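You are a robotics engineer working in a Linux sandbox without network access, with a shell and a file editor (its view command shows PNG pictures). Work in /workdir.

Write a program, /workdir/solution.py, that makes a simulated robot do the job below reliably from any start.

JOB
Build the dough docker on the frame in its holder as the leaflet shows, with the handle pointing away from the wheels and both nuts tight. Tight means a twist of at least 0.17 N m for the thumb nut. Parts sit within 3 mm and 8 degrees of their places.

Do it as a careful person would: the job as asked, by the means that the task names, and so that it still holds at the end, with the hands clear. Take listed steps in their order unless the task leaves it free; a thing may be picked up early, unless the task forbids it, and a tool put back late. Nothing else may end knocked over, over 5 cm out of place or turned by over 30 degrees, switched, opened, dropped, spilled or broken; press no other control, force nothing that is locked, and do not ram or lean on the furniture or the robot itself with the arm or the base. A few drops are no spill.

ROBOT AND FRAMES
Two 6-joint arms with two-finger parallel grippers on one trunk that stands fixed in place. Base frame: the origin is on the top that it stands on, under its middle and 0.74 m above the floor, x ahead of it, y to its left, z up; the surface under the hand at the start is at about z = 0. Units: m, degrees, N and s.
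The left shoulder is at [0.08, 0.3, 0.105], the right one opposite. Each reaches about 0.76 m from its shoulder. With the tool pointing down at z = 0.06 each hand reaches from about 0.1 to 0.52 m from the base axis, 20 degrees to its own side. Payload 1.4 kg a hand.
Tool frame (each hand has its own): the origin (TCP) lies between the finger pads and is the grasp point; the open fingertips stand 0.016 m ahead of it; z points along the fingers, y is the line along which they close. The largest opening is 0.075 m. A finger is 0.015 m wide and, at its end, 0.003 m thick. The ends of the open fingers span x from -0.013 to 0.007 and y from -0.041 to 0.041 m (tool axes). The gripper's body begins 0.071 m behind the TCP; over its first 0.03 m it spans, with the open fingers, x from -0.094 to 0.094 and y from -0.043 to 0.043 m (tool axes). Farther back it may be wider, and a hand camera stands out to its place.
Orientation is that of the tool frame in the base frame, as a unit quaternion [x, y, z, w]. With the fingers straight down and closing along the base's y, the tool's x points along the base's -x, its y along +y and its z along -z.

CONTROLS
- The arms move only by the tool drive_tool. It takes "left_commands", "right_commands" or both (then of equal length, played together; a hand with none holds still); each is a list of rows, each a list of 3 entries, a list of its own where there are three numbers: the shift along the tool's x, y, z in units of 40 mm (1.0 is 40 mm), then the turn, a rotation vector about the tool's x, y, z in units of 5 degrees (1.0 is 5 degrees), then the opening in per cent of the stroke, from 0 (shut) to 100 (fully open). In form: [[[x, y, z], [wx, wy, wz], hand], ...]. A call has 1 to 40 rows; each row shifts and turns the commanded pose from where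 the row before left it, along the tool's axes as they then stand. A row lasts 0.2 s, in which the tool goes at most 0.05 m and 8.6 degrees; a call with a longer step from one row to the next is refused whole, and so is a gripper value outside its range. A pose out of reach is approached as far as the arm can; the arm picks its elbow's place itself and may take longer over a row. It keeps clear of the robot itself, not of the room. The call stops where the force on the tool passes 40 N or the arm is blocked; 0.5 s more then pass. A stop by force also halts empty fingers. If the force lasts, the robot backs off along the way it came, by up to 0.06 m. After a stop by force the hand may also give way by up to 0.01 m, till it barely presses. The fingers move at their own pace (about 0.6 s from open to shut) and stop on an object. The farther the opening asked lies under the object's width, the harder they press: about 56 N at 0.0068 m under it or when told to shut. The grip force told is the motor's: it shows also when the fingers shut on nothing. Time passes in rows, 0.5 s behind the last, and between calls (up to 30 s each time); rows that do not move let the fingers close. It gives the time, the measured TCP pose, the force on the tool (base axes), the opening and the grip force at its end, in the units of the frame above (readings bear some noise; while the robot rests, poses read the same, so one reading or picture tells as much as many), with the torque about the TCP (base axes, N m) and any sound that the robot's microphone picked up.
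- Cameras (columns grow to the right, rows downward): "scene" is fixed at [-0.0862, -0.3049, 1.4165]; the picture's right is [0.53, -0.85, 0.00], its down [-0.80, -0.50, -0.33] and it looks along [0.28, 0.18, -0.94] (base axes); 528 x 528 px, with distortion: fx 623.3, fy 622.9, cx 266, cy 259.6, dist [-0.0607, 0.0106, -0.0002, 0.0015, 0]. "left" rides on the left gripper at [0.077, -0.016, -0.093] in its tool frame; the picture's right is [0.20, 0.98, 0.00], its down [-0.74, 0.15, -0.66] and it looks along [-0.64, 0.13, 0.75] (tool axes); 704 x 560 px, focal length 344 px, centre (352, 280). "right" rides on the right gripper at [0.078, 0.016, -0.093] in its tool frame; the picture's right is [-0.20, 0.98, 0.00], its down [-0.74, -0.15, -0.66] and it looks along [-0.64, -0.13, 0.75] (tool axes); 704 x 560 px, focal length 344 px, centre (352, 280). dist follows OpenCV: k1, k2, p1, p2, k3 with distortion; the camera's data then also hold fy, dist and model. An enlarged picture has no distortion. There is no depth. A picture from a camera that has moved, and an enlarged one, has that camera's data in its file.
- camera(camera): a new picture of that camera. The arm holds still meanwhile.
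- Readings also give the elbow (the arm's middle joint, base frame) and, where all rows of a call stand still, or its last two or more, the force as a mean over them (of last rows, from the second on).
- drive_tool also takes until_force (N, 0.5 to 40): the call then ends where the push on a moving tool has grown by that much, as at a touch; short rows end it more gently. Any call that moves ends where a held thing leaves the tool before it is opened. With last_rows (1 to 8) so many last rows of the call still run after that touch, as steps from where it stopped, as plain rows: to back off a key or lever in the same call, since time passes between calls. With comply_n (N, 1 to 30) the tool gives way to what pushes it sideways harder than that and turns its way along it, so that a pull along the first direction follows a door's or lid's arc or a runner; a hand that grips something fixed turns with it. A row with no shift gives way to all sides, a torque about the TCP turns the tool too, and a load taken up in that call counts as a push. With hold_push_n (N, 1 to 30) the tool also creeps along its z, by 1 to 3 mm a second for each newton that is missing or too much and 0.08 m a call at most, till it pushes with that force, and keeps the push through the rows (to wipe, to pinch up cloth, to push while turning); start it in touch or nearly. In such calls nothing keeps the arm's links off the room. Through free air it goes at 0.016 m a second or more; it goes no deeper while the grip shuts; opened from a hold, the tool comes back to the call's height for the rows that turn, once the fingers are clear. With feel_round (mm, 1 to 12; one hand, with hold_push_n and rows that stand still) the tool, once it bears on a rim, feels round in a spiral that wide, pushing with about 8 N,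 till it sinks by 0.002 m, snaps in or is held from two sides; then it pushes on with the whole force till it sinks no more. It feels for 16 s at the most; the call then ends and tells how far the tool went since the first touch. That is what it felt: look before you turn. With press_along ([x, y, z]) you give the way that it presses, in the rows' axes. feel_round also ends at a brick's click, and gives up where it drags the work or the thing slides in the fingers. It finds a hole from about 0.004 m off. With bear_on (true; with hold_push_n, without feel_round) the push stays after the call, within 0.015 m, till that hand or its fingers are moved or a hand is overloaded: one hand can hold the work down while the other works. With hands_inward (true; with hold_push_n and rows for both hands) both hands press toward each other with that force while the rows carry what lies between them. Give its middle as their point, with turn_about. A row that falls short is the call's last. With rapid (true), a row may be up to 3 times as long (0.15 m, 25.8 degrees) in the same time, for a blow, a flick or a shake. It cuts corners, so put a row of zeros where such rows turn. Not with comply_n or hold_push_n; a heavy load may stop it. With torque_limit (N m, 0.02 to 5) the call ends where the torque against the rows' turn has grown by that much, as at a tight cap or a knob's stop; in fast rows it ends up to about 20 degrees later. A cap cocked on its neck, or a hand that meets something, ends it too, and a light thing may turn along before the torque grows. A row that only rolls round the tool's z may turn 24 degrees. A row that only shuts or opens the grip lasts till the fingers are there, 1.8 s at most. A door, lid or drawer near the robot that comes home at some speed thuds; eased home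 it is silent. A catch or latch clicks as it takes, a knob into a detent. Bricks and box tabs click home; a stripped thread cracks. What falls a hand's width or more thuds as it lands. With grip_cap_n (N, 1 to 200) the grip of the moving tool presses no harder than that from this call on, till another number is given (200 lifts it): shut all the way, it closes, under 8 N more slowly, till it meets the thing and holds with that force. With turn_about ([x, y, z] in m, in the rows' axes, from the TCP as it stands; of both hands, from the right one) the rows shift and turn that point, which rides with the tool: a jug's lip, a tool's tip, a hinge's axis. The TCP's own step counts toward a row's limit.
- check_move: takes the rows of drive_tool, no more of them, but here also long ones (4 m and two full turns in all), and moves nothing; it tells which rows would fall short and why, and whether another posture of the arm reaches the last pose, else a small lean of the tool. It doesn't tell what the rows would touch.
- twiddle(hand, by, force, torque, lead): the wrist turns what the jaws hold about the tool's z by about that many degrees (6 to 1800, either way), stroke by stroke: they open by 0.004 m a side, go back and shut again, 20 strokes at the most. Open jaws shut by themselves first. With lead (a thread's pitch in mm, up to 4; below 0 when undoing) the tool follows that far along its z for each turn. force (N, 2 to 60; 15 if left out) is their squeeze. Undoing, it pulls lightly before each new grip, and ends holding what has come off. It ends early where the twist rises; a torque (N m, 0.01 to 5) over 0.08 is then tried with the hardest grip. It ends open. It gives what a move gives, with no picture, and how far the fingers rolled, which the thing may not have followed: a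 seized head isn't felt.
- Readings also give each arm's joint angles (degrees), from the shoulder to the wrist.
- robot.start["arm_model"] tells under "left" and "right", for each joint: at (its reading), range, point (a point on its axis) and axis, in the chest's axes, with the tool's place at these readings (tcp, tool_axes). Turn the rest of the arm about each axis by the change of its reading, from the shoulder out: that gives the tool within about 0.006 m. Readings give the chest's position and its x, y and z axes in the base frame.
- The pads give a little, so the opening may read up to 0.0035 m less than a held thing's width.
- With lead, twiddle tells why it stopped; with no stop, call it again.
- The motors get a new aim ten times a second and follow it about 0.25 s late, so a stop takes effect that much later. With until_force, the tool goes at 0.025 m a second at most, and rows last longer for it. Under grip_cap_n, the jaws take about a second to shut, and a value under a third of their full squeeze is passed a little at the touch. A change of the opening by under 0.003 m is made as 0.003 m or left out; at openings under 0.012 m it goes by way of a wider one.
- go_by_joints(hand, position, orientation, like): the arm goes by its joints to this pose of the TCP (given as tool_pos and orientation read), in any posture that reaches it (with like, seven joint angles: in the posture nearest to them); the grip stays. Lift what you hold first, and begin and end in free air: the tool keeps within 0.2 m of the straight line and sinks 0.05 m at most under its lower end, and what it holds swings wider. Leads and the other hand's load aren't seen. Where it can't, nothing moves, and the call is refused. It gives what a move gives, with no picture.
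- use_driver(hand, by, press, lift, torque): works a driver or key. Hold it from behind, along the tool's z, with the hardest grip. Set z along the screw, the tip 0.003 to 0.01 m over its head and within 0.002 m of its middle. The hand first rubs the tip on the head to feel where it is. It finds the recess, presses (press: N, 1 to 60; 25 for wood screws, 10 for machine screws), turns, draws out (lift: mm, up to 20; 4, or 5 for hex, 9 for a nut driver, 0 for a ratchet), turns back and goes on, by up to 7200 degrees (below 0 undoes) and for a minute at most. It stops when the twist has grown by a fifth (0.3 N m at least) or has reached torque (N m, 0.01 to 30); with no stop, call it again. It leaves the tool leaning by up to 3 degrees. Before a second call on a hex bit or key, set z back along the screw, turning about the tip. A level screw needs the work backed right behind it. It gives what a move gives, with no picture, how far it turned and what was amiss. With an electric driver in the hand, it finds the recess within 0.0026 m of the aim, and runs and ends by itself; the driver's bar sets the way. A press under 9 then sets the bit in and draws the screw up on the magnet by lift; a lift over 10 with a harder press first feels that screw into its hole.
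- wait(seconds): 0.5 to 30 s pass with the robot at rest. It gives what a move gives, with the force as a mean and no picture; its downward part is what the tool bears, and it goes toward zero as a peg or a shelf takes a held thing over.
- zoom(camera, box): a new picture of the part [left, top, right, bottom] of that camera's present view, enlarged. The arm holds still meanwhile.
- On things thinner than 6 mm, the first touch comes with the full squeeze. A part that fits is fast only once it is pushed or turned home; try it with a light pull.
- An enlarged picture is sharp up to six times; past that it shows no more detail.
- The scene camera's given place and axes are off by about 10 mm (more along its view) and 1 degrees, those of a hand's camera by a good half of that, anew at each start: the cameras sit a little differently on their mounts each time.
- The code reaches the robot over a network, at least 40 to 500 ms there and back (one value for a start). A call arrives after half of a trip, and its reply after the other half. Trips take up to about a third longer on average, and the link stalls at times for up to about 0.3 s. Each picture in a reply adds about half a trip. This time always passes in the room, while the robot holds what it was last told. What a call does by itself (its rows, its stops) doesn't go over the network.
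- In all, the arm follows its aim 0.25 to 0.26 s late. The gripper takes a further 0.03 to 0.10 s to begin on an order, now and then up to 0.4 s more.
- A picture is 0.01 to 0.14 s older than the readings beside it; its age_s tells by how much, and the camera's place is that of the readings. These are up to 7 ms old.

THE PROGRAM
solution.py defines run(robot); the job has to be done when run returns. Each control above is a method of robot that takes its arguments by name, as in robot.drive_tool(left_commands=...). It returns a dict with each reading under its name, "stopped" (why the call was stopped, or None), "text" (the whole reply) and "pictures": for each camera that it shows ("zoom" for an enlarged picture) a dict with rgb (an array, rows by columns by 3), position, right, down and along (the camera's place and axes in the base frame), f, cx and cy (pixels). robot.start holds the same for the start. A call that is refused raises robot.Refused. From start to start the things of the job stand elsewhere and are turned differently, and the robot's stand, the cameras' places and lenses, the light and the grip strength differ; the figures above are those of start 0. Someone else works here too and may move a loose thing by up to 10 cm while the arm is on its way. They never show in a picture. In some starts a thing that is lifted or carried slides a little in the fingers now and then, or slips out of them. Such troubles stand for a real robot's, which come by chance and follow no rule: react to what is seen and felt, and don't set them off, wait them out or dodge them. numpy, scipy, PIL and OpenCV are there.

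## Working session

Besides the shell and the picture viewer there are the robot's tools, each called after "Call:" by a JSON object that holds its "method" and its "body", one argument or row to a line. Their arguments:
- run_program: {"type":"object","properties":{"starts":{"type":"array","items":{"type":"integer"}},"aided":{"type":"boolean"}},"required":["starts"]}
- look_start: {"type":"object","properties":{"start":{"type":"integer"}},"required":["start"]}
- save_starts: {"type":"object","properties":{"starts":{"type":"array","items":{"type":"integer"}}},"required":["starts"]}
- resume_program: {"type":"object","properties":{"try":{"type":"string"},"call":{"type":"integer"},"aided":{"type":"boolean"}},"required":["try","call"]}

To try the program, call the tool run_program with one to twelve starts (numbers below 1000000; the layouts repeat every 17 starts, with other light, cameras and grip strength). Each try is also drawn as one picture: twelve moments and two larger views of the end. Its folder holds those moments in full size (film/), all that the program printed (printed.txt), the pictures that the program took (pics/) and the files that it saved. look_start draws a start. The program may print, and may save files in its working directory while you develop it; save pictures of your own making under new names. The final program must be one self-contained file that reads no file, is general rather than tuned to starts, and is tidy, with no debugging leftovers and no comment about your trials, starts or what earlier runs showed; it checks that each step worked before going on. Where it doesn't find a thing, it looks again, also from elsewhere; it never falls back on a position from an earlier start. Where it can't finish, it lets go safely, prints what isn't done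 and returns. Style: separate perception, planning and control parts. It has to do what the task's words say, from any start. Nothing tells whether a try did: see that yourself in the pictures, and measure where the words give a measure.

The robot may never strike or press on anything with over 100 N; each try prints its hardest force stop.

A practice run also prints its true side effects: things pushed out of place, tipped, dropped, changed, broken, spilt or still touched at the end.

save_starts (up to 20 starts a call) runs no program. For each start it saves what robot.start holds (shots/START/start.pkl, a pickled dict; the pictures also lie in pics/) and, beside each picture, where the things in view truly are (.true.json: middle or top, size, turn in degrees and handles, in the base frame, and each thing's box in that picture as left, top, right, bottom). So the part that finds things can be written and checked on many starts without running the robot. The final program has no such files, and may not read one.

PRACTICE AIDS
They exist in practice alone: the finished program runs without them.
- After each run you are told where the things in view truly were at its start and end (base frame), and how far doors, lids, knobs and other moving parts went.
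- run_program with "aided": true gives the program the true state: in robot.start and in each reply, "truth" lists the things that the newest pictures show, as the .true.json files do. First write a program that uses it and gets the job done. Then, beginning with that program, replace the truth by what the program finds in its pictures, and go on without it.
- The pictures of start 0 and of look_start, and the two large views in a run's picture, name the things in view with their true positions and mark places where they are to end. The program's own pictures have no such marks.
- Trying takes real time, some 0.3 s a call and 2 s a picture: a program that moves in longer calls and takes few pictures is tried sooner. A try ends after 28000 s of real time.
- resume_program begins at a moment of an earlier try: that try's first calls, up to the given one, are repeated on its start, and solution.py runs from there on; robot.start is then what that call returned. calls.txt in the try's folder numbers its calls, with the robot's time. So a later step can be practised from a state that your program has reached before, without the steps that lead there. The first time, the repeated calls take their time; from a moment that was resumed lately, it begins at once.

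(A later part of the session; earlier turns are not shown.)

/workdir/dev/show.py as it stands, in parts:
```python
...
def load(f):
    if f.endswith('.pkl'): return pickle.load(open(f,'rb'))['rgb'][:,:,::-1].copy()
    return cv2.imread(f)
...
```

```bash
cd /workdir/dev; cat src/a_geometry.py src/b_shape.py src/d_fit.py
```

```text
import itertools
from dataclasses import dataclass, field

import cv2
import numpy as np
from scipy.spatial import ConvexHull
from scipy.spatial.transform import Rotation

cv2.setNumThreads(1)

# =============================================================================
# Geometry: poses are 4 x 4 matrices in metres, angles are in degrees
# =============================================================================
MM = 1e-3
UP = np.array([0.0, 0.0, 1.0])


def unit(v):
    return v / np.maximum(np.linalg.norm(v, axis=-1, keepdims=True), 1e-12)


def wrap(angle, period=360.0):
    return (angle + period / 2) % period - period / 2


def direction(angle):
    """Level unit vector with that heading."""
    a = np.radians(angle)
    return np.stack([np.cos(a), np.sin(a), np.zeros_like(a)], axis=-1)


def heading_of(v):
    return np.degrees(np.arctan2(v[..., 1], v[..., 0]))


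def angle_between(a, b):
    return np.degrees(np.arccos(np.clip(np.sum(unit(a) * unit(b), axis=-1), -1, 1)))


def pose(position=(0, 0, 0), rotation=np.eye(3)):
    T = np.eye(4)
    T[:3, :3], T[:3, 3] = rotation, position
    return T


def turn(rotation_vector):
    return Rotation.from_rotvec(np.radians(rotation_vector)).as_matrix()


def turn_vector(rotation):
    return np.degrees(Rotation.from_matrix(rotation).as_rotvec())


def upright(position, yaw=0.0):
    return pose(position, turn(UP * yaw))


def inverse(T):
    return pose(-T[:3, :3].T @ T[:3, 3], T[:3, :3].T)


def carried(T, points):
    return np.asarray(points) @ T[:3, :3].T + T[:3, 3]


def shifted(T, shift):
    return pose(T[:3, 3] + shift, T[:3, :3])


def raised(T, height):
    return shifted(T, UP * height)


def turned_about(T, point, rotation):
    return pose(point + rotation @ (T[:3, 3] - point), rotation @ T[:3, :3])


def shortest_turn(a, b):
    """The least rotation that takes direction a to direction b."""
    return turn(unit(np.cross(a, b)) * angle_between(a, b))


def blend(A, B, share):
    rotation = A[:3, :3] @ turn(share * turn_vector(A[:3, :3].T @ B[:3, :3]))
    return pose(A[:3, 3] + share * (B[:3, 3] - A[:3, 3]), rotation)


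def distance(A, B):
    return float(np.linalg.norm(A[:3, 3] - B[:3, 3]))


def turn_between(A, B):
    return float(np.linalg.norm(turn_vector(A[:3, :3].T @ B[:3, :3])))


def yaw_of(T):
    return float(heading_of(T[:3, 0]))


def lean_of(T):
    return float(angle_between(T[:3, 2], UP))


def box_corners(low, high):
    return np.array(list(itertools.product(*zip(low, high))), float)


# =============================================================================
# Perception: edge models of the things
# =============================================================================
class Shape:
    """The edges of a rigid thing, and the convex solids that can hide edges.

    It is built in millimetres and kept in metres.
    """

    def __init__(self):
        self.creases = np.zeros((0, 4, 3))   # point, tangent, normals of both faces
        self.rods = np.zeros((0, 8))         # point on the axis, axis, radius, taper
        self.solids = []                     # rows of outward normal and offset

    def crease(self, points, tangents, face_a, face_b):
        rows = np.stack(np.broadcast_arrays(points * MM, tangents, face_a, face_b), axis=1)
        self.creases = np.concatenate([self.creases, rows])

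    def line(self, a, b, face_a, face_b, step=1.5):
        a, b = np.array(a, float), np.array(b, float)
        count = max(2, round(np.linalg.norm(b - a) / step))
        shares = (np.arange(count)[:, None] + 0.5) / count
        self.crease(a + shares * (b - a), unit(b - a), np.array(face_a, float), np.array(face_b, float))

    def rod(self, a, b, radius_a, radius_b, step=1.5):
        """A cylinder or cone, whose outline depends on where it is seen from."""
        a, b = np.array(a, float), np.array(b, float)
        length = np.linalg.norm(b - a)
        count = max(2, round(length / step))
        shares = (np.arange(count)[:, None] + 0.5) / count
        rows = np.hstack([(a + shares * (b - a)) * MM, np.tile(unit(b - a), (count, 1)),
                          (radius_a + shares * (radius_b - radius_a)) * MM,
                          np.full((count, 1), (radius_b - radius_a) / length)])
        self.rods = np.concatenate([self.rods, rows])

    def solid(self, corners):
        planes = ConvexHull(np.asarray(corners) * MM).equations
        self.solids.append(np.unique(planes.round(7), axis=0))

    def drum(self, radius, bottom, top, centre=(0, 0, 0)):
        rim = centre + radius * direction(np.arange(0, 360, 22.5))
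        self.solid(np.vstack([rim + UP * bottom, rim + UP * top]))

    def lathe(self, profile, step=1.5):
        """A turned surface about z; its (radius, height) corners run up the outside and in over the top."""
        profile = np.array(profile, float)
        runs = unit(np.diff(profile, axis=0))
        for corner, before, after in zip(profile[1:-1], runs[:-1], runs[1:]):
            out = direction(np.linspace(0, 360, max(16, round(6.3 * corner[0] / step)), endpoint=False))
            self.crease(corner[0] * out + UP * corner[1], np.cross(UP, out),
                        before[1] * out - before[0] * UP, after[1] * out - after[0] * UP)
        for low, high in zip(profile[:-1], profile[1:]):
            if high[1] - low[1] > 2:
                self.rod(UP * low[1], UP * high[1], low[0], high[0], step)

    def block(self, low, high, step=1.5, rounding=0.0):
        """A box; its rounded edges lie a little inside the sharp ones."""
        for along in range(3):
            i, j = (along + 1) % 3, (along + 2) % 3
            for si, sj in itertools.product((-1, 1), repeat=2):
                a, b = np.array(low, float), np.array(high, float)
                a[i] = b[i] = (high if si > 0 else low)[i] - 0.3 * si * rounding
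                a[j] = b[j] = (high if sj > 0 else low)[j] - 0.3 * sj * rounding
                self.line(a, b, si * np.eye(3)[i], sj * np.eye(3)[j], step)
        self.solid(box_corners(np.add(low, 0.3 * rounding), np.subtract(high, 0.3 * rounding)))

    def add(self, other, T=np.eye(4), edges=True):
        """Takes in another shape at pose T; without its edges it only hides things."""
        R, p = T[:3, :3], T[:3, 3]
        if edges:
            creases = other.creases @ R.T
            creases[:, 0] += p
            rods = np.hstack([carried(T, other.rods[:, :3]), other.rods[:, 3:6] @ R.T, other.rods[:, 6:]])
            self.creases = np.concatenate([self.creases, creases])
            self.rods = np.concatenate([self.rods, rods])
        for planes in other.solids:
            normals = planes[:, :3] @ R.T
            self.solids.append(np.column_stack([normals, planes[:, 3] - normals @ p]))
        return self

    def edges(self, eye):
        """Points and tangents of all edges for that eye, and which of them face it."""
        points, tangents, face_a, face_b = self.creases.transpose(1, 0, 2)
        sight = unit(eye - points)
        facing = np.maximum(np.sum(face_a * sight, 1), np.sum(face_b * sight, 1)) > 0.02
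        centre, axis, radius, taper = np.split(self.rods, [3, 6, 7], axis=1)
        along = np.sum((eye - centre) * axis, 1, keepdims=True)
        across = eye - centre - along * axis
        cosine = (radius + taper * along) / np.linalg.norm(across, axis=1, keepdims=True)
        across, sine = unit(across), np.sqrt(np.clip(1 - cosine ** 2, 0, 1))
        points, tangents, facing = [points], [tangents], [facing]
        for side in (-1, 1):
            out = cosine * across + side * sine * np.cross(axis, across)
            points.append(centre + radius * out)
            tangents.append(unit(axis + taper * out))
            facing.append(np.abs(cosine[:, 0]) < 0.9)
        return np.concatenate(points), np.concatenate(tangents), np.concatenate(facing)

    def hides(self, points, eye):
        """Which of the points lie behind one of the solids."""
        hidden = np.zeros(len(points), bool)
        for planes in self.solids:
            start = points @ planes[:, :3].T + planes[:, 3] + 0.25 * MM
            rate = (eye - points) @ planes[:, :3].T
            crossing = -start / np.where(np.abs(rate) < 1e-12, 1e-12, rate)
            enter = np.where(rate < 0, crossing, 0.0).max(1)
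            leave = np.where(rate >= 0, crossing, 1.0).min(1)
            hidden |= np.maximum(enter, 0) < np.minimum(leave, 1)
        return hidden

    def outline(self, eye):
        """Points and tangents of the edges that the eye sees."""
        points, tangents, facing = self.edges(eye)
        points, tangents = points[facing], tangents[facing]
        seen = ~self.hides(points, eye)
        return points[seen], tangents[seen]


# =============================================================================
# Perception: fitting edge models to pictures
# =============================================================================
class Picture:
    """One picture with its camera's lens; points are given in the camera's axes."""

    def __init__(self, rgb, focal, centre):
        self.rgb, self.focal, self.centre = rgb, focal, np.array(centre, float)
        self.size = np.array(rgb.shape[1::-1])
        self._slopes = None

    @classmethod
    def of(cls, data):
        return cls(np.asarray(data["rgb"]), data["f"], (data["cx"] - 0.5, data["cy"] - 0.5))

    def reduced(self, factor):
        """The same view with about that many times fewer pixels across."""
        if factor < 1.2:
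            return self
        rgb = cv2.resize(self.rgb, None, fx=1 / factor, fy=1 / factor, interpolation=cv2.INTER_AREA)
        return Picture(rgb, self.focal / factor, (self.centre + 0.5) / factor - 0.5)

    def project(self, points):
        return self.centre + self.focal * points[..., :2] / np.maximum(points[..., 2:], 1e-3)

    def rays(self, pixels):
        flat = (np.asarray(pixels, float) - self.centre) / self.focal
        return np.concatenate([flat, np.ones_like(flat[..., :1])], axis=-1)

    def contains(self, pixels, margin=3):
        return np.all((pixels > margin) & (pixels < self.size - 1 - margin), axis=-1)

    def normals(self, points, tangents):
        run = unit(tangents[:, :2] - points[:, :2] * tangents[:, 2:] / points[:, 2:])
        return np.column_stack([-run[:, 1], run[:, 0]])

    def slopes(self):
        """Structure tensor of the log colours, in units of the picture's own grain."""
        if self._slopes is None:
            image = cv2.GaussianBlur(np.log(self.rgb.astype(np.float32) + 40), (0, 0), 0.9)
            gx = cv2.Scharr(image, cv2.CV_32F, 1, 0, scale=1 / 32)
            gy = cv2.Scharr(image, cv2.CV_32F, 0, 1, scale=1 / 32)
            tensor = np.dstack([np.sum(gx * gx, 2), np.sum(gx * gy, 2), np.sum(gy * gy, 2)])
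            grain = np.percentile(tensor[::4, ::4, 0] + tensor[::4, ::4, 2], 35)
            self._slopes = tensor / np.float32(8 * grain + 0.012 ** 2)
        return self._slopes

    def contrast(self, pixels, normals):
        """How strong an edge with each row's normal is at that row's pixels."""
        tensor = cv2.remap(self.slopes(), pixels.astype(np.float32), None, cv2.INTER_LINEAR)
        nx, ny = normals[:, :1].astype(np.float32), normals[:, 1:].astype(np.float32)
        across = nx * nx * tensor[..., 0] + 2 * nx * ny * tensor[..., 1] + ny * ny * tensor[..., 2]
        along = tensor[..., 0] + tensor[..., 2] - across
        return np.sqrt(np.maximum(across - 4 * along, 0))

    def crossings(self, pixels, normals, reach):
        """Edges met along each normal: their distances in pixels and how sure each is."""
        steps = np.arange(-reach - 1, reach + 2)
        profile = self.contrast(pixels[:, None] + steps[None, :, None] * normals[:, None], normals)
        before, here, after = profile[:, :-2], profile[:, 1:-1], profile[:, 2:]
        peak = (here > before) & (here >= after)
        offsets = steps[1:-1] + 0.5 * (after - before) / np.maximum(2 * here - before - after, 1e-6) * peak
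        return offsets, peak * here ** 2 / (1 + here ** 2)


@dataclass
class Fit:
    pose: np.ndarray        # of the shape in the camera's axes
    support: float          # the share of its visible edges that the pictures show
    count: int              # how many edge points were in view


def visible_edges(shape, pictures, T):
    """The shape's edges in camera axes, each given to the sharpest picture that holds it."""
    points, tangents = shape.outline(inverse(T)[:3, 3])
    points, tangents = carried(T, points), tangents @ T[:3, :3].T
    free = points[:, 2] > 0.02
    for picture in sorted(pictures, key=lambda p: -p.focal):
        mine = free & picture.contains(picture.project(points))
        free &= ~mine
        if mine.any():
            yield picture, points[mine], picture.normals(points[mine], tangents[mine])


def support_of(shape, pictures, T, slack=1.0):
    """How well the pictures show the shape's edges at pose T."""
    found = [np.zeros(0)]
    for picture, points, normals in visible_edges(shape, pictures, T):
        offsets, sureness = picture.crossings(picture.project(points), normals, int(2 * slack + 1))
        found.append((sureness * np.exp(-0.5 * (offsets / slack) ** 2)).max(1))
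    found = np.concatenate(found)
    return Fit(T, float(found.sum() / (len(found) + 10)), len(found))


def trust(shift, tilt, spin):
    """Weights for a pose believed to within that shift (m), tilt of its z axis and spin about it."""
    spread = np.concatenate([np.broadcast_to(shift, 3), np.radians([*np.broadcast_to(tilt, 2), spin])])
    return np.diag(spread ** -2.0)


def refine(shape, pictures, start, belief, weights, blurs=(3, 2, 1.4, 1, 0.8)):
    """Slides the shape onto the nearest edges, held loosely to the believed pose.

    The blurs (pixels) tell how far an edge may lie from the shape in each round.
    """
    T = start
    for blur in blurs:
        rows, offsets, sureness = [], [], []
        for picture, points, normals in visible_edges(shape, pictures, T):
            found = picture.crossings(picture.project(points), normals, int(2.5 * blur + 1))
            depth = points[:, 2:]
            pull = picture.focal / depth * np.column_stack([normals, -np.sum(normals * points[:, :2] / depth, 1)])
            rows.append(np.hstack([pull, np.cross(points - T[:3, 3], pull)]).reshape(-1, 3) @ T[:3, :3])
            offsets.append(found[0])
            sureness.append(found[1])
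        if not rows:
            break
        rows, offsets, sureness = np.vstack(rows).reshape(-1, 6), np.vstack(offsets), np.vstack(sureness)
        drift = np.concatenate([(T[:3, 3] - belief[:3, 3]) @ T[:3, :3],
                                np.radians(turn_vector(belief[:3, :3].T @ T[:3, :3]))])
        step = np.zeros(6)
        for _ in range(4):
            match = sureness * np.exp(-0.5 * ((offsets - (rows @ step)[:, None]) / blur) ** 2)
            match /= (match.sum(1, keepdims=True) + 0.25) * blur ** 2 * max(1.0, len(rows) / 100)
            step = np.linalg.solve((rows.T * match.sum(1)) @ rows + weights,
                                   rows.T @ np.sum(match * offsets, 1) - weights @ drift)
        T = T @ pose(step[:3], turn(np.degrees(step[3:])))
    return support_of(shape, pictures, T)


def sweep(shape, picture, guesses, reach, keep=3):
    """Tries each guessed pose at all shifts across the picture, up to reach pixels; the best come first."""
    steps = np.arange(-reach, reach + 1.0)
    shifts = np.stack(np.meshgrid(steps, steps), axis=-1).reshape(-1, 2)
    found = []
    for T in guesses:
        for _, points, normals in visible_edges(shape, [picture], T):
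            every = max(1, len(points) // 150)
            contrast = picture.contrast(picture.project(points[::every])[:, None] + shifts, normals[::every])
            score = np.sum(contrast / (1.5 + contrast), 0) / (len(contrast) + 10)
            score = score.reshape(len(steps), -1)
            peaks = np.flatnonzero(score >= cv2.dilate(score, np.ones((5, 5), np.uint8)))
            middle = points.mean(0)
            for index in peaks[np.argsort(-score.flat[peaks])[:keep]]:
                goal = picture.rays(picture.project(middle) + shifts[index]) * middle[2]
                found.append((score.flat[index], shifted(T, goal - middle)))
    return [T for _, T in sorted(found, key=lambda f: -f[0])[:keep]]
```

```bash
cd /workdir/dev; cat lib0.py exp2.py dv.py show.py
```

```text
import numpy as np, time, os, sys, pickle
from scipy.spatial.transform import Rotation as Rot
L1,L2,L3,OX,OZ,BEND=0.264,0.2522,0.0739,0.044,0.1664,13.75
def tool_rot(yaw,tilt):
    return (Rot.from_euler('z',yaw,degrees=True)*Rot.from_euler('y',180-tilt,degrees=True)).as_matrix()
def ik(side,p,R):
    s=1 if side=='left' else -1
    W=np.asarray(p)-R@[OX,0,OZ]-[0.06,0.3*s,0.105]
    az=np.arctan2(W[1],W[0]); r=np.hypot(W[0],W[1])-0.02
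    c,sn=np.cos(az),np.sin(az)
    Q=np.array([[c,sn,0],[-sn,c,0],[0,0,1]])@R
    z=Q[:,2]
    pitch=np.arctan2(z[0],z[2])%(2*np.pi)
    side_a=np.arcsin(np.clip(z[1],-1,1))
    a,b=r-L3*np.sin(pitch),W[2]-L3*np.cos(pitch)
    d=np.hypot(a,b)
    ce=(d*d-L1*L1-L2*L2)/(2*L1*L2)
    if abs(ce)>1: return None
    e=np.arccos(ce)
    q2=np.arctan2(a,b)-np.arctan2(L2*np.sin(e),L1+L2*np.cos(e))
    q4=e+np.radians(BEND); q5=pitch-q2-q4
    x0=np.array([np.cos(pitch),0,-np.sin(pitch)]); y0=np.cross(z,x0)
    roll=np.arctan2(Q[:,0]@y0,Q[:,0]@x0)
    return np.degrees([az,q2,q4,q5,side_a,roll])
def fk(side,q):
    s=1 if side=='left' else -1
    az,q2,q4,q5,sa,roll=np.radians(q)
    f=q2+q4-np.radians(BEND); pitch=q2+q4+q5
    r=0.02+L1*np.sin(q2)+L2*np.sin(f)+L3*np.sin(pitch); h=L1*np.cos(q2)+L2*np.cos(f)+L3*np.cos(pitch)
    R=(Rot.from_euler('ZYX',[az,pitch,-sa])*Rot.from_euler('z',roll)).as_matrix()
    return np.array([0.06+r*np.cos(az),0.3*s+r*np.sin(az),0.105+h])+R@[OX,0,OZ],R
LO=np.array([-148,-88,2,-88,-88,-118]);HI=np.array([148,118,175,88,88,118])
def ok(side,p,R,m=1):
    q=ik(side,p,R)
    return q is not None and (q>LO+m).all() and (q<HI-m).all() and q[2]>BEND+8
class Bot:
    def __init__(s,robot):
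        s.r=robot; s.last=robot.start; s.open={'left':100,'right':100}; s.n=0; s.log=[]
    def pose(s,h): return np.array(s.last[h+'_tool_pos']),Rot.from_quat(s.last[h+'_orientation']).as_matrix()
    def rows(s,h,path):
        out=[]
        for (p0,R0),(p1,R1) in zip(path[:-1],path[1:]):
            out.append([(R0.T@(p1-p0)/0.04).tolist(),(Rot.from_matrix(R0.T@R1).as_rotvec(degrees=True)/5).tolist(),s.open[h]])
        return out
    def drive(s,h,rows,**kw):
        for i in range(0,len(rows),40):
            s.last=s.r.drive_tool(**{h+'_commands':rows[i:i+40]},**kw)
            if s.last['stopped']: print('STOP',s.last['stopped']); break
        return s.last
    def line(s,h,p,R=None,step=0.03,rest=1,**kw):
        p0,R0=s.pose(h); p=np.array(p,float); R=R0 if R is None else R
        w=Rot.from_matrix(R0.T@R).as_rotvec()
        n=int(max(np.linalg.norm(p-p0)/step,np.degrees(np.linalg.norm(w))/7))+1
        path=[(p0+(p-p0)*t,R0@Rot.from_rotvec(w*t).as_matrix()) for t in list(np.linspace(0,1,n+1))+[1]*rest]
        return s.drive(h,s.rows(h,path),**kw)
    def joints(s,h,p,R,fix=True):
        assert ok(h,p,R),(h,p,ik(h,p,R))
        q0=ik(h,*s.pose(h)); q1=ik(h,p,R)
        for n in range(1,100):
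            path=[fk(h,q0+(q1-q0)*t) for t in np.linspace(0,1,n+1)]
            rows=s.rows(h,path)
            if max(np.linalg.norm(r[0]) for r in rows)<1 and max(np.linalg.norm(r[1]) for r in rows)<1.6: break
        s.drive(h,rows)
        e=s.pose(h); print('moved',h,np.round((e[0]-p)*1e3,1),np.round(Rot.from_matrix(e[1]@R.T).as_rotvec(degrees=True),1))
        if fix: s.line(h,p,R)
    def grip(s,h,o,**kw):
        s.open[h]=o; return s.drive(h,[[[0,0,0],[0,0,0],o]]*2,**kw)
    def save(s,name,p,r):
        p=dict(p); p['readings']={k:v for k,v in s.last.items() if k not in('pictures','text')}; p['truth']=r.get('truth')
        pickle.dump(p,open(name+'.pkl','wb')); return p
    def cam(s,c,name):
        r=s.r.camera(camera=c); return s.save(name,r['pictures'][c],r)
    def zoom(s,c,pic,P,k,name):
        d=np.array(P)-pic['position']; z=d@pic['along']
        u,v=pic['cx']+pic['f']*(d@pic['right'])/z,pic['cy']+pic['f']*(d@pic['down'])/z
        H,W=pic['rgb'].shape[:2]; w,hh=W/k/2,H/k/2
        u=np.clip(u,w,W-w); v=np.clip(v,hh,H-hh)
        r=s.r.zoom(camera=c,box=[int(u-w),int(v-hh),int(u+w),int(v+hh)]); return s.save(name,r['pictures']['zoom'],r)
import json, cv2
def run(robot):
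    sys.stdout=open('log.txt','w',buffering=1)
    b=Bot(robot)
    allt={}
    def snap(h,name,P=None,k=3):
        r=robot.camera(camera=h); p=dict(r['pictures'][h])
        for t in r['truth']: allt[(t['name'],tuple(t['centre']))]=t
        def dump(p,name):
            p=dict(p); p['readings']={k:v for k,v in b.last.items() if k not in('pictures','text','truth')}; p['truth']=r['truth']; p['hand']=h
            pickle.dump(p,open(name+'.pkl','wb'))
        dump(p,name)
        if P is not None:
            d=np.array(P)-p['position']; z=d@p['along']
            u,v=p['cx']+p['f']*(d@p['right'])/z,p['cy']+p['f']*(d@p['down'])/z
            w,hh=704/k/2,560/k/2; u=np.clip(u,w,704-w); v=np.clip(v,hh,560-hh)
            dump(robot.zoom(camera=h,box=[int(u-w),int(v-hh),int(u+w),int(v+hh)])['pictures']['zoom'],name+'_z')
    def go(h,p,yaw,tilt):
        R=tool_rot(yaw,tilt)
        if not ok(h,p,R,3): print('skip',h,p,yaw,tilt); return False
        b.joints(h,p,R,fix=False); return True
    for h,s in (('left',1),('right',-1)):
        b.grip(h,100); snap(h,h+'_open',b.pose(h)[0],2.4)
        b.grip(h,40); snap(h,h+'_half',b.pose(h)[0],2.4)
        b.grip(h,0); snap(h,h+'_shut',b.pose(h)[0],2.4)
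        for i,(x,y,z,yaw,tilt) in enumerate([(.40,.33,.17,3,20),(.30,.33,.17,5,5),(.24,.48,.15,-55,0),(.27,.30,.15,-95,0),(.27,.15,.17,-35,5),(.17,.12,.15,-65,0)]):
            if go(h,[x,y*s,z],yaw*s,tilt): snap(h,f'{h}_s{i}')
        go(h,[.25,.40*s,.22],25*s,30)
    F=[t for t in allt.values() if t['name']=='docker frame'][0]; c=np.array(F['centre'])
    for h,s in (('left',1),('right',-1)):
        az=np.degrees(np.arctan2(c[1]-.3*s,c[0]-.06)); u=np.array([np.cos(np.radians(az)),np.sin(np.radians(az)),0])
        go(h,np.array([.06,.3*s,.23])+u*.27,az,30)
        b.grip(h,40)
        for i,(back,z,dy,tilt) in enumerate([(.12,.19,0,20),(.07,.195,0,35),(0.02,.195,0,42),(0.02,.195,45,45),(0.02,.195,-45,45),(0.04,.2,0,55)]):
            p=c-u*back; p[2]=z
            if go(h,p,az+dy,tilt): snap(h,f'{h}_f{i}',c+[0,0,.03],2)
        go(h,np.array([.06,.3*s,.23])+u*.27,az,30)
        b.grip(h,100)
        go(h,[.33,.36*s,.2],10*s,30)
        for i,(x,y,z,yaw,tilt) in enumerate([(.33,.40,.09,-40,30),(.50,.42,.09,-25,38),(.36,.3,.09,45,35)]):
            if go(h,[x,y*s,z],yaw*s,tilt): snap(h,f'{h}_t{i}')
        go(h,[.25,.40*s,.22],25*s,30)
    json.dump(list(allt.values()),open('truth.json','w'))
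"""dev helpers: load the sources, pictures, overlays"""
import glob,pickle,json,sys,os
import numpy as np, cv2
from show import sheet
np.set_printoptions(precision=2,suppress=True,linewidth=170)
def load_src(g,upto='z'):
    for f in sorted(glob.glob('/workdir/dev/src/*.py')):
        if os.path.basename(f)[0]<=upto: exec(compile(open(f).read(),f,'exec'),g)
def pk(f): return pickle.load(open(f,'rb'))
def campose(d):
    R=np.column_stack([d['right'],d['down'],d['along']]); u,_,v=np.linalg.svd(R); T=np.eye(4); T[:3,:3]=u@v; T[:3,3]=d['position']; return T
def overlay(g,pic,items,scale=1,crop=None):
    im=cv2.resize(pic.rgb[:,:,::-1].copy(),None,fx=scale,fy=scale,interpolation=cv2.INTER_CUBIC)
    allp=[]
    for k,(shape,T) in enumerate(items):
        for _,P,n in g['visible_edges'](shape,[pic],T):
            U=(pic.project(P)+.5)*scale-.5; allp.append(U)
            for u in U: cv2.circle(im,(int(round(u[0]*16)),int(round(u[1]*16))),12,[(255,0,255),(0,255,255),(255,255,0)][k%3],-1,cv2.LINE_AA,4)
    if crop and allp:
        U=np.vstack(allp); a=np.maximum(U.min(0)-crop,0).astype(int); b=(U.max(0)+crop).astype(int); im=im[a[1]:b[1],a[0]:b[0]]
    return im
import sys,pickle,cv2,numpy as np
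def load(f):
    if f.endswith('.pkl'): return pickle.load(open(f,'rb'))['rgb'][:,:,::-1].copy()
    return cv2.imread(f)
def sheet(files,out,cols=3,scale=1.0,flip=False):
    ims=[]
    for f in files:
        im=load(f) if isinstance(f,str) else f[1]
        if flip: im=im[::-1,::-1].copy()
        if im.shape[:2]!=(560,704):
            k=min(560/im.shape[0],704/im.shape[1]); im=cv2.resize(im,None,fx=k,fy=k); c=np.zeros((560,704,3),np.uint8); c[:im.shape[0],:im.shape[1]]=im[:560,:704]; im=c
        im=cv2.resize(im,None,fx=scale,fy=scale,interpolation=cv2.INTER_AREA)
        cv2.putText(im,(f if isinstance(f,str) else f[0]).split('/')[-1][:40],(4,14),0,.5,(0,255,255),1); ims.append(im)
    while len(ims)%cols: ims.append(ims[0]*0)
    cv2.imwrite(out,np.vstack([np.hstack(ims[i:i+cols]) for i in range(0,len(ims),cols)]))
if __name__=='__main__':
    sheet(sys.argv[5:],sys.argv[1],int(sys.argv[2]),float(sys.argv[3]),int(sys.argv[4]))
```

```bash
cd /workdir/dev; cat t1.py t2.py t3.py
```

```text
from dv import *
load_src(globals())
def tube(r,h,b,co,ci,step=1.2):
    s=Shape(); s.lathe([(0,0),(r-co,0),(r,co),(r,h-co),(r-co,h),(b+ci,h),(b,h-ci),(b,0)],step); s.drum(r-.4,0,h-co); return s
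def wheel(r,h,b,co,ci,tip,r0,r1):
    s=tube(r,h,b,co,ci)
    for a in range(0,360,36):
        d=direction(float(a)); s.rod(d*(r+.5)+UP*h/2,d*(tip-1)+UP*h/2,r0,r1,2)
        s.line(d*(tip-.2)+UP*h/2-np.cross(UP,d)*.6,d*(tip-.2)+UP*h/2+np.cross(UP,d)*.6,UP,d)
    return s
def frame(gap,pr,pc,sq,sh,sr,top,tc,hx,hy,hz,px,py,pz,th,tr):
    s=Shape()
    s.block((-hx,-hy,0),(hx,hy,hz),3,1); s.block((-px,-py,hz),(px,py,pz),2)
    stud=[(sr,sh-1),(sr,th),(tr,th+.01),(tr,top-tc),(tr-tc,top),(0,top)]
    a=Shape(); a.lathe([(pr,pz),(pr,sh-pc),(pr-pc,sh),(sr,sh),(sr,sh+.1)],2); a.drum(pr,pz,sh-pc)
    b=Shape(); b.lathe([(tr,th+.01),(tr,top-tc),(tr-tc,top),(0,top)],.8); b.rod((0,0,sh+.5),(0,0,th),sr,sr,.8); b.drum(sr,sh,top-tc)
    s.add(a,pose((-gap/2e3,0,0))).add(b,pose((-gap/2e3,0,0))).add(b,pose((gap/2e3,0,0)))
    s.block((gap/2-sq,-sq,pz),(gap/2+sq,sq,sh),2,.8)
    return s
def locate(shape,pics,T0,reach_mm,yaws=(0,),w=None):
    w=trust(.01,3,10) if w is None else w
    z=max(pics,key=lambda p:p.focal); mmpx=z.focal*1e-3/T0[2,3]
    small=z.reduced(mmpx/1.3)
    G=[pose(T0[:3,3]*k,T0[:3,:3]@turn(UP*y)) for y in yaws for k in (.94,1,1.06)]
    best=[]
    for T in sweep(shape,small,G,int(reach_mm*small.focal*1e-3/T0[2,3])):
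        T=refine(shape,[small],T,pose(T[:3,3],T[:3,:3]),w,(2,1.5,1,.8)).pose
        best.append(refine(shape,pics,T,pose(T[:3,3],T0[:3,:3]@turn(UP*turn_vector(T0[:3,:3].T@T[:3,:3])[2])),w))
    return max(best,key=lambda f:f.support)
def calib(build,dims,free,obs,iters=(3,2,1.5,1,1,.8,.8)):
    """obs: list of [pictures,T]; joint fit of dims and poses"""
    dims=dict(dims)
    for blur in iters:
        s=build(**dims); P=[]
        for k in free:
            for e in (.004,-.004):
                q=build(**{**dims,k:dims[k]+e})
                if q.creases.shape==s.creases.shape and q.rods.shape==s.rods.shape: break
            P.append((q,e))
        n=len(free); H=np.eye(n+6*len(obs))*1e-3; g=np.zeros(len(H))
        for i,o in enumerate(obs):
            pics,T=o; eye=inverse(T)[:3,3]; pts,tan,fac=s.edges(eye); fac&=~s.hides(pts,eye)
            D=np.stack([(q.edges(eye)[0]-pts)/e@T[:3,:3].T for q,e in P],1)
            pts,tan=carried(T,pts),tan@T[:3,:3].T
            for pic in sorted(pics,key=lambda p:-p.focal):
                m=fac&pic.contains(pic.project(pts)); fac&=~m
                if not m.any(): continue
                p=pts[m]; nr=pic.normals(p,tan[m]); off,su=pic.crossings(pic.project(p),nr,int(2.5*blur+1))
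                pull=pic.focal/p[:,2:]*np.column_stack([nr,-np.sum(nr*p[:,:2]/p[:,2:],1)])
                J=np.zeros((len(p),len(H))); J[:,:n]=np.einsum('ijk,ik->ij',D[m],pull)
                J[:,n+6*i:n+6*i+3]=pull@T[:3,:3]*1e-3; J[:,n+6*i+3:n+6*i+6]=np.cross(p-T[:3,3],pull)@T[:3,:3]*np.radians(1)
                w=su*np.exp(-.5*(off/blur)**2); w/=w.sum(1,keepdims=True)+.25
                H+=(J.T*w.sum(1))@J; g+=J.T@np.sum(w*off,1)
        x=np.linalg.solve(H+np.eye(len(H))*.3,g)
        for k,d in zip(free,x): dims[k]+=d
        for i,o in enumerate(obs): o[1]=o[1]@pose(x[n+6*i:n+6*i+3]*1e-3,turn(x[n+6*i+3:n+6*i+6]))
    return dims
RUNS=['/workdir/runs/005_start0']+sorted(glob.glob('/workdir/runs/006_*'))
def report(name,build,dims,free,files,W,yaws=(0,),reach=14,iters=(3,2,1.5,1,1,.8,.8)*2):
    obs=[];C=[]
    for r in RUNS:
        D=[pk(f'{r}/{f}.pkl') for f in files]; C.append(campose(D[0])); pics=[Picture.of(d) for d in D]
        obs.append([pics,locate(build(**dims),pics,inverse(C[-1])@W,reach,yaws).pose])
    d=calib(build,dims,free,obs,iters); print(name,{k:round(float(v),2) for k,v in d.items()})
    for (pics,T),c in zip(obs,C):
        E=c@T; print('   sup %.2f'%support_of(build(**d),pics,T).support,'err mm',(E[:3,3]-W[:3,3])*1e3,'tilt',turn_vector(shortest_turn(UP,E[:3,2]))[:2],'yaw %.1f'%wrap(yaw_of(E)-yaw_of(W)))
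    return [(name,overlay(globals(),p,[(build(**d),obs[0][1])],2,20)) for p in obs[0][0]]
if __name__=='__main__':
    ims=report('ring',tube,dict(r=11.4,h=10,b=6.4,co=.8,ci=.8),['r','b','co','ci'],['ring_z'],upright((.366,.233,0)))
    ims+=report('sleeve',tube,dict(r=11.4,h=43,b=6.4,co=.8,ci=.8),['r','b','co','ci'],['sleeve_z'],upright((.366,-.412,0)))
    ims+=report('wheel',wheel,dict(r=18,h=14,b=6.4,co=.8,ci=.8,tip=28,r0=2.6,r1=1.5),['r','b','co','ci','tip','r0','r1'],['wheel_z'],upright((.312,.147,0),-101))
    ims+=report('frame',frame,dict(gap=56,pr=6,pc=1.2,sq=4.5,sh=133,sr=3,top=150,tc=1,hx=60,hy=40,hz=20,px=40,py=14,pz=21,th=141,tr=3),['gap','pr','pc','sq','sh','sr','tc','hx','hy','hz','py','pz','tr'],['post_r','post_r_z'],upright((.45,-.01,0),-90),reach=20)
    sheet(ims,'/tmp/a.png',3,.85,1)
from t1 import *
def locate(shape,pics,T0,reach_mm,yaws=(0,),w=None):
    w=trust(.01,3,10)
    z=min(pics,key=lambda p:p.focal); mmpx=z.focal*1e-3/T0[2,3]
    small=z.reduced(mmpx/.9)
    G=[pose(T0[:3,3]*k,T0[:3,:3]@turn(UP*y)) for y in yaws for k in (.95,1,1.05)]
    best=[]
    for T in sweep(shape,small,G,int(reach_mm*small.focal*1e-3/T0[2,3]),6):
        T=refine(shape,[small],T,T,w,(3,2,1.5,1,.8)).pose
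        best.append(refine(shape,pics,T,T,w,(4,3,2,1.5,1,1)))
    return max(best,key=lambda f:f.support)
import t1; t1.locate=locate
def fixrot(W,rv): return pose(W[:3,3],turn(np.array(rv))@W[:3,:3])
def link(gap,hx,hy,h,b,rx,ry,rz):
    s=Shape(); s.block((-hx,-hy,0),(hx,hy,h),1.5,.4)
    a=Shape(); a.lathe([(b+1,h),(b,h),(b,0)],.8)
    for k in (-1,1): s.add(a,pose((k*gap/2e3,0,0)))
    s.block((-rx,-ry,-rz),(rx,ry,0),2,1)
    return s
def handle(x0,x1,hy,h,q,c,wr,end,wc):
    s=Shape(); s.block((-x0,-hy,0),(x1,hy,h),1.2,1)
    for k in range(4):
        o=direction(90.*k); t=np.cross(UP,o)
        s.line(o*(q+c)-t*q+UP*h,o*(q+c)+t*q+UP*h,UP,UP,.8); s.line(o*q-t*q+UP*(h-c),o*q+t*q+UP*(h-c),-o,-o,.8)
    a=Shape(); a.lathe([(wr,x1+1.5),(wr,end-wc),(wr-wc,end),(0,end)],2); a.drum(wr,x1,end-wc)
    return s.add(a,pose((0,0,h/2e3),turn(np.array([0,90.,0]))))
def nut(r,h,b,ci,co,cr,ch,rib,rw):
    s=Shape(); s.lathe([(0,0),(cr,0),(cr,ch)],1); s.lathe([(r,h-co-1),(r,h-co),(r-co,h),(b+ci,h),(b,h-ci),(b,0)],.8); s.drum(r,ch,h-co)
    s.lathe([(cr,ch),(r,ch),(r,ch+1)],1)
    s.rod((0,0,ch+1),(0,0,h-1.5),rib,rib,.8)
    return s
if __name__=='__main__':
    ims=report('frame',frame,dict(gap=52,pr=6,pc=1.2,sq=4,sh=133,sr=3,top=150,tc=1,hx=65,hy=39,hz=20,px=40,py=14,pz=21,th=141,tr=3),['gap','pr','pc','sq','sh','sr','tc','hx','hy','hz','py','px','tr'],['post_r','post_r_z'],fixrot(upright((.45,-.01,0),-90),(1,-5,0)),reach=30)
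    ims+=report('link',link,dict(gap=52,hx=40,hy=14,h=8,b=3.3,rx=28,ry=16,rz=12),['gap','hy','h','b','rx','ry','rz'],['link_z'],fixrot(upright((.345,-.22,.012),-90),(-1.5,-6,0)),reach=20)
    ims+=report('handle',handle,dict(x0=13,x1=15,hy=13,h=26,q=4.3,c=.8,wr=12.5,end=125,wc=2),['x0','x1','hy','q','c','wr','end'],['link','handle_z'],fixrot(upright((.413,-.1915,0),98),(-1.5,-6,0)),reach=20)
    ims+=report('nut',nut,dict(r=11,h=17,b=3,ci=.8,co=.6,cr=7,ch=4,rib=11.8,rw=1),['r','b','ci','co','cr','ch','rib'],['nut_z'],fixrot(upright((.501,-.296,0),165),(-2,-6,0)),reach=20)
    sheet(ims,'/tmp/a.png',3,.85,1)
from dv import *
load_src(globals())
def fingers(width,xt,xk,xb,zk,zb,t0,t1,t2,ft,fk,fb,ik,ib,zt=16):
    s=Shape()
    for side in (-1,1):
        P=lambda x,t,z: np.array([x,side*(width/2+t),z])
        X,Y,Z=np.eye(3); Y=Y*side
        s.line(P(xt,t0,zt-1),P(xk,t1,zk),X,Y,1); s.line(P(xk,t1,zk),P(xb,t2,zb),X,Y,1.5)
        s.line(P(xt,0,zt-1),P(xk,ik,zk),X,-Y,1); s.line(P(xk,ik,zk),P(xb,ib,zb),X,-Y,3)
        s.line(P(ft,0,zt),P(xt-1,0,zt),-Y,Z,1)
        s.line(P(ft,0,zt-.5),P(fb,fk,-25),-Y,-X,1.5)
        s.line(P(xt-.3,.6,zt-.3),P(xt-.3,t0-.6,zt-.3),X,Z,.4)
        s.solid([P(x,t,z) for x,t,z in [(xt,0,zt),(xt,t0,zt),(ft,0,zt),(ft,t0,zt),(xk,ik,zk),(xk,t1,zk),(-20,.5,zk),(-20,t1,zk)]])
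        s.solid([P(x,t,z) for x,t,z in [(xk,ik+.3,zk),(xk,t1,zk),(-20,1,zk),(-20,t1,zk),(xb,ib+.3,zb),(xb,t2,zb),(-55,ib+2,zb),(-55,t2,zb)]])
    return s
def toolpose(d,h): r=d['readings']; return pose(r[h+'_tool_pos'],Rotation.from_quat(r[h+'_orientation']).as_matrix())
def calib2(build,dims,free,obs,iters,prior=None):
    dims=dict(dims)
    for blur in iters:
        n=len(free); H=np.eye(n+6*len(obs))*1e-3; g=np.zeros(len(H)); cache={}
        for i,o in enumerate(obs):
          T=o[1]; eye=inverse(T)[:3,3]
          for pics,kw in o[0]:
            key=str(kw)
            if key not in cache:
                s=build(**kw,**dims); P=[]
                for k in free:
                    for e in (.004,-.004):
                        q=build(**kw,**{**dims,k:dims[k]+e})
                        if q.creases.shape==s.creases.shape and q.rods.shape==s.rods.shape: break
                    P.append((q,e))
                cache[key]=s,P
            s,P=cache[key]
            pts,tan,fac=s.edges(eye); fac&=~s.hides(pts,eye)
            D=np.stack([(q.edges(eye)[0]-pts)/e@T[:3,:3].T for q,e in P],1) if n else np.zeros((len(pts),0,3))
            pts,tan=carried(T,pts),tan@T[:3,:3].T
            for pic in sorted(pics,key=lambda p:-p.focal):
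                m=fac&pic.contains(pic.project(pts)); fac&=~m
                if not m.any(): continue
                p=pts[m]; nr=pic.normals(p,tan[m]); off,su=pic.crossings(pic.project(p),nr,int(2.5*blur+1))
                pull=pic.focal/p[:,2:]*np.column_stack([nr,-np.sum(nr*p[:,:2]/p[:,2:],1)])
                J=np.zeros((len(p),len(H))); J[:,:n]=np.einsum('ijk,ik->ij',D[m],pull)
                J[:,n+6*i:n+6*i+3]=pull@T[:3,:3]*1e-3; J[:,n+6*i+3:n+6*i+6]=np.cross(p-T[:3,3],pull)@T[:3,:3]*np.radians(1)
                w=su*np.exp(-.5*(off/blur)**2); w/=(w.sum(1,keepdims=True)+.25)*blur**2*4
                H+=(J.T*w.sum(1))@J; g+=J.T@np.sum(w*off,1)
          if prior is not None:
            B=o[2]; drift=np.r_[(T[:3,3]-B[:3,3])@T[:3,:3]*1e3,turn_vector(B[:3,:3].T@T[:3,:3])]; sl=slice(n+6*i,n+6*i+6)
            H[sl,sl]+=np.diag(prior**-2.); g[sl]-=drift*prior**-2.
        x=np.linalg.solve(H+np.eye(len(H))*.05,g)
        for k,d in zip(free,x): dims[k]+=d
        for i,o in enumerate(obs): o[1]=o[1]@pose(x[n+6*i:n+6*i+3]*1e-3,turn(x[n+6*i+3:n+6*i+6]))
    return dims
RUNS=sorted(glob.glob('/workdir/runs/007_*'))
if __name__=='__main__':
    dims=dict(xt=7,xk=7.5,xb=9,zk=-1,zb=-48,t0=2.5,t1=6.5,t2=25,ft=-8,fk=1,fb=-36,ik=0,ib=2)
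    obs=[]
    for r in RUNS[:7]:
        for h in ('left','right'):
            sets=[]
            for k in ('open','half','shut'):
                d=pk(f'{r}/{h}_{k}_z.pkl'); sets.append(([Picture.of(d).reduced(1.3),Picture.of(pk(f'{r}/{h}_{k}.pkl'))],dict(width=round(d['readings'][h+'_width']*1e3,1))))
            T0=inverse(campose(d))@toolpose(d,h)
            T=sweep(fingers(**sets[2][1],**dims),sets[2][0][1].reduced(1.5),[T0],22,1)[0]
            obs.append([sets,T,T0])
    pr=np.array([5,5,5,.4,.4,.4])
    dims=calib2(fingers,dims,[],obs,(6,5,4,3),pr)
    dims=calib2(fingers,dims,['xk','xb','zk','t0','t1','t2','ft','fk','fb','ik','ib'],obs,(5,4,4,3,3,2,2,2,1.5,1.5,1,1,1),pr)
    print({k:round(float(v),2) for k,v in dims.items()})
    E=[]
    for sets,T,T0 in obs:
        E.append(np.r_[(inverse(T)[:3,3]-inverse(T0)[:3,3])*1e3,turn_vector(T0[:3,:3].T@T[:3,:3])]); print(E[-1],[(kw['width'],round(support_of(fingers(**kw,**dims),p,T).support,2)) for p,kw in sets])
    print(np.mean(E,0),np.std(E,0), inverse(T0))
    sheet([('f',overlay(globals(),p[0],[(fingers(**kw,**dims),o[1])],1.3)) for o in obs[2:4] for p,kw in o[0]],'/tmp/a.png',3,.85,1)
```

View /workdir/start0/pics/000_scene.png

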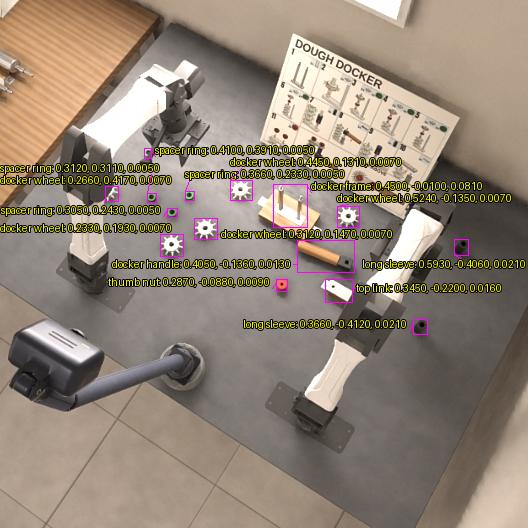

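```bash
cd /workdir/dev; python3 show.py /tmp/a.png 3 0.8 1 ../runs/007_start0/left_f{0,1,2}_z.pkl ../runs/007_start0/right_f{2,3,5}_z.pkl; nproc; free -m
```

```text
2
               total        used        free      shared  buff/cache   available
Mem:            3984         352        3620          13         233        3632
Swap:              0           0           0
```

View /tmp/a.png

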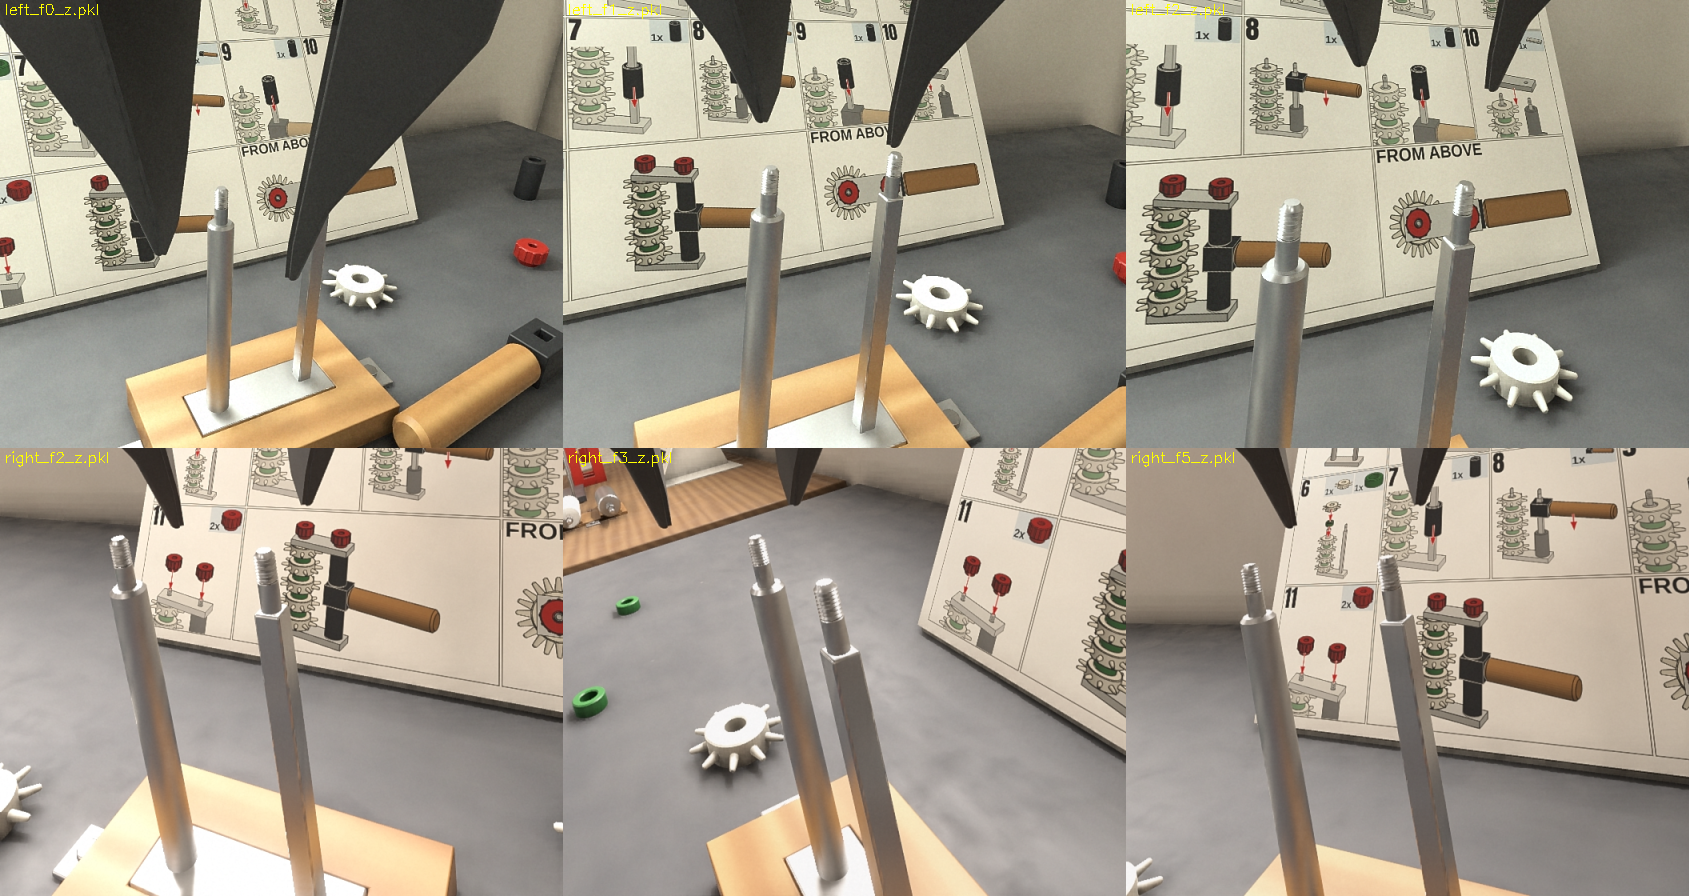

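```bash
cd /workdir/dev; python3 -c "
import json,pickle
T=json.load(open('../runs/007_start0/truth.json'))
seen=set()
for t in T:
    if t['name'] not in seen: print(t); seen.add(t['name'])
d=pickle.load(open('../runs/007_start0/left_s0.pkl','rb')); print({k:v for k,v in d.items() if k not in('rgb','truth')})
s=pickle.load(open('../shots/0/start.pkl','rb')); print(s['arm_model']['left'])
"
```

```text
{'name': 'docker wheel', 'centre': [0.524, -0.135, 0.007], 'size': [0.056, 0.054, 0.014], 'yaw': 58.0, 'tilt': 0, 'foot_top_z': [0.0, 0.014]}
{'name': 'spacer ring', 'centre': [0.41, 0.391, 0.005], 'size': [0.023, 0.023, 0.01], 'yaw': -180.0, 'tilt': 0, 'foot_top_z': [0.0, 0.01]}
{'name': 'long sleeve', 'centre': [0.366, -0.412, 0.021], 'size': [0.023, 0.023, 0.043], 'yaw': -48.0, 'tilt': 0, 'foot_top_z': [0.0, 0.043]}
{'name': 'docker handle', 'centre': [0.405, -0.136, 0.013], 'size': [0.138, 0.026, 0.026], 'yaw': 98.0, 'tilt': 0, 'foot_top_z': [0.0, 0.026]}
{'name': 'top link', 'centre': [0.345, -0.22, 0.016], 'size': [0.08, 0.028, 0.008], 'yaw': -90.0, 'tilt': 0, 'foot_top_z': [0.012, 0.02]}
{'name': 'thumb nut', 'centre': [0.501, -0.296, 0.009], 'size': [0.024, 0.024, 0.017], 'yaw': 165.0, 'tilt': 0, 'foot_top_z': [0.0, 0.017]}
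{'name': 'docker frame', 'centre': [0.45, -0.01, 0.081], 'size': [0.08, 0.028, 0.137], 'yaw': -90.0, 'tilt': 0, 'foot_top_z': [0.013, 0.15]}
{'name': 'leaflet', 'centre': [0.688, -0.044, 0.133], 'size': [0.42, 0.193, 0.265], 'yaw': -90.0, 'tilt': 0, 'foot_top_z': [0.0, 0.265]}
{'position': array([0.2972, 0.3074, 0.2303]), 'right': array([-0.2488,  0.9663, -0.0668]), 'down': array([0.4696, 0.1806, 0.8642]), 'along': array([ 0.847 ,  0.1837, -0.4987]), 'f': 344.4, 'cx': 352.0, 'cy': 280.0, 'age_s': 0.033, 'readings': {'stopped': None, 'clock': 5.6, 'left_tool_pos': [0.4018, 0.3295, 0.1683], 'left_orientation': [-0.029, 0.985, 0.005, 0.168], 'left_wrist_force': [-2.5, -1.3, -3.0], 'left_wrist_torque': [0.03, -0.02, 0.07], 'left_width': 0.0, 'left_grip_force': 43.5, 'left_joint angles': [-5.0, 7.9, 0.0, 86.0, 66.7, 89.4, -1.6], 'left_elbow': [0.1161, 0.3051, 0.3669], 'right_tool_pos': [0.3979, -0.2953, 0.1285], 'right_orientation': [-0.002, 1.0, 0.003, 0.001], 'right_wrist_force': [0.0, 0.2, 0.7], 'right_wrist_torque': [-0.01, 0.01, 0.03], 'right_width': 0.075, 'right_grip_force': 0.0, 'right_joint angles': [0.5, 24.7, 0.0, 73.6, 81.6, 89.6, 0.4], 'right_elbow': [0.19, -0.2991, 0.3449], "left joints allow a turn about the tool's z of": [120.0, -120.0], 'chest position': [0.0001, -0.0, 0.1051], 'chest axes': [[1.0, 0.0, 0.0], [0.0, 1.0, 0.0], [0.0, 0.0, 1.0]]}, 'hand': 'left'}
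{'at': [0.35, 25.11, 0.0, 77.6, 78.39, 89.78, 0.42], 'range': [[-148.0, 173.0], [-88.0, 118.0], [0.0, 0.0], [2.0, 175.0], [-88.0, 88.0], [2.0, 178.0], [-118.0, 118.0]], 'point': [[0.06, 0.3, -0.0409], [0.08, 0.2999, 0.0], [0.08, 0.2999, 0.0], [0.192, 0.2992, 0.2391], [0.4442, 0.2976, 0.2437], [0.4823, 0.2974, 0.169], [0.4421, 0.2975, 0.1344]], 'axis': [[0.0, 0.0, -1.0], [0.0061, 1.0, 0.0], [0.0, 0.0, 0.0], [0.0061, 1.0, 0.0], [0.0061, 1.0, 0.0], [0.9998, -0.0061, -0.0192], [0.0192, 0.0038, 0.9998]], 'slides': [False, False, False, False, False, False, False], 'tcp': [0.3956, 0.297, 0.0043], 'tool_axes': [[-0.9998, -0.0012, 0.0192], [-0.0013, 1.0, -0.0037], [-0.0192, -0.0038, -0.9998]]}
```

```bash
cd /workdir/dev; python3 show.py /tmp/a.png 3 0.9 1 ../runs/006_start17/{handle_z,nut_z,link_z}.pkl ../runs/006_start34/{handle_z,nut_z,wheel_z}.pkl
```

```text
(no output)
```

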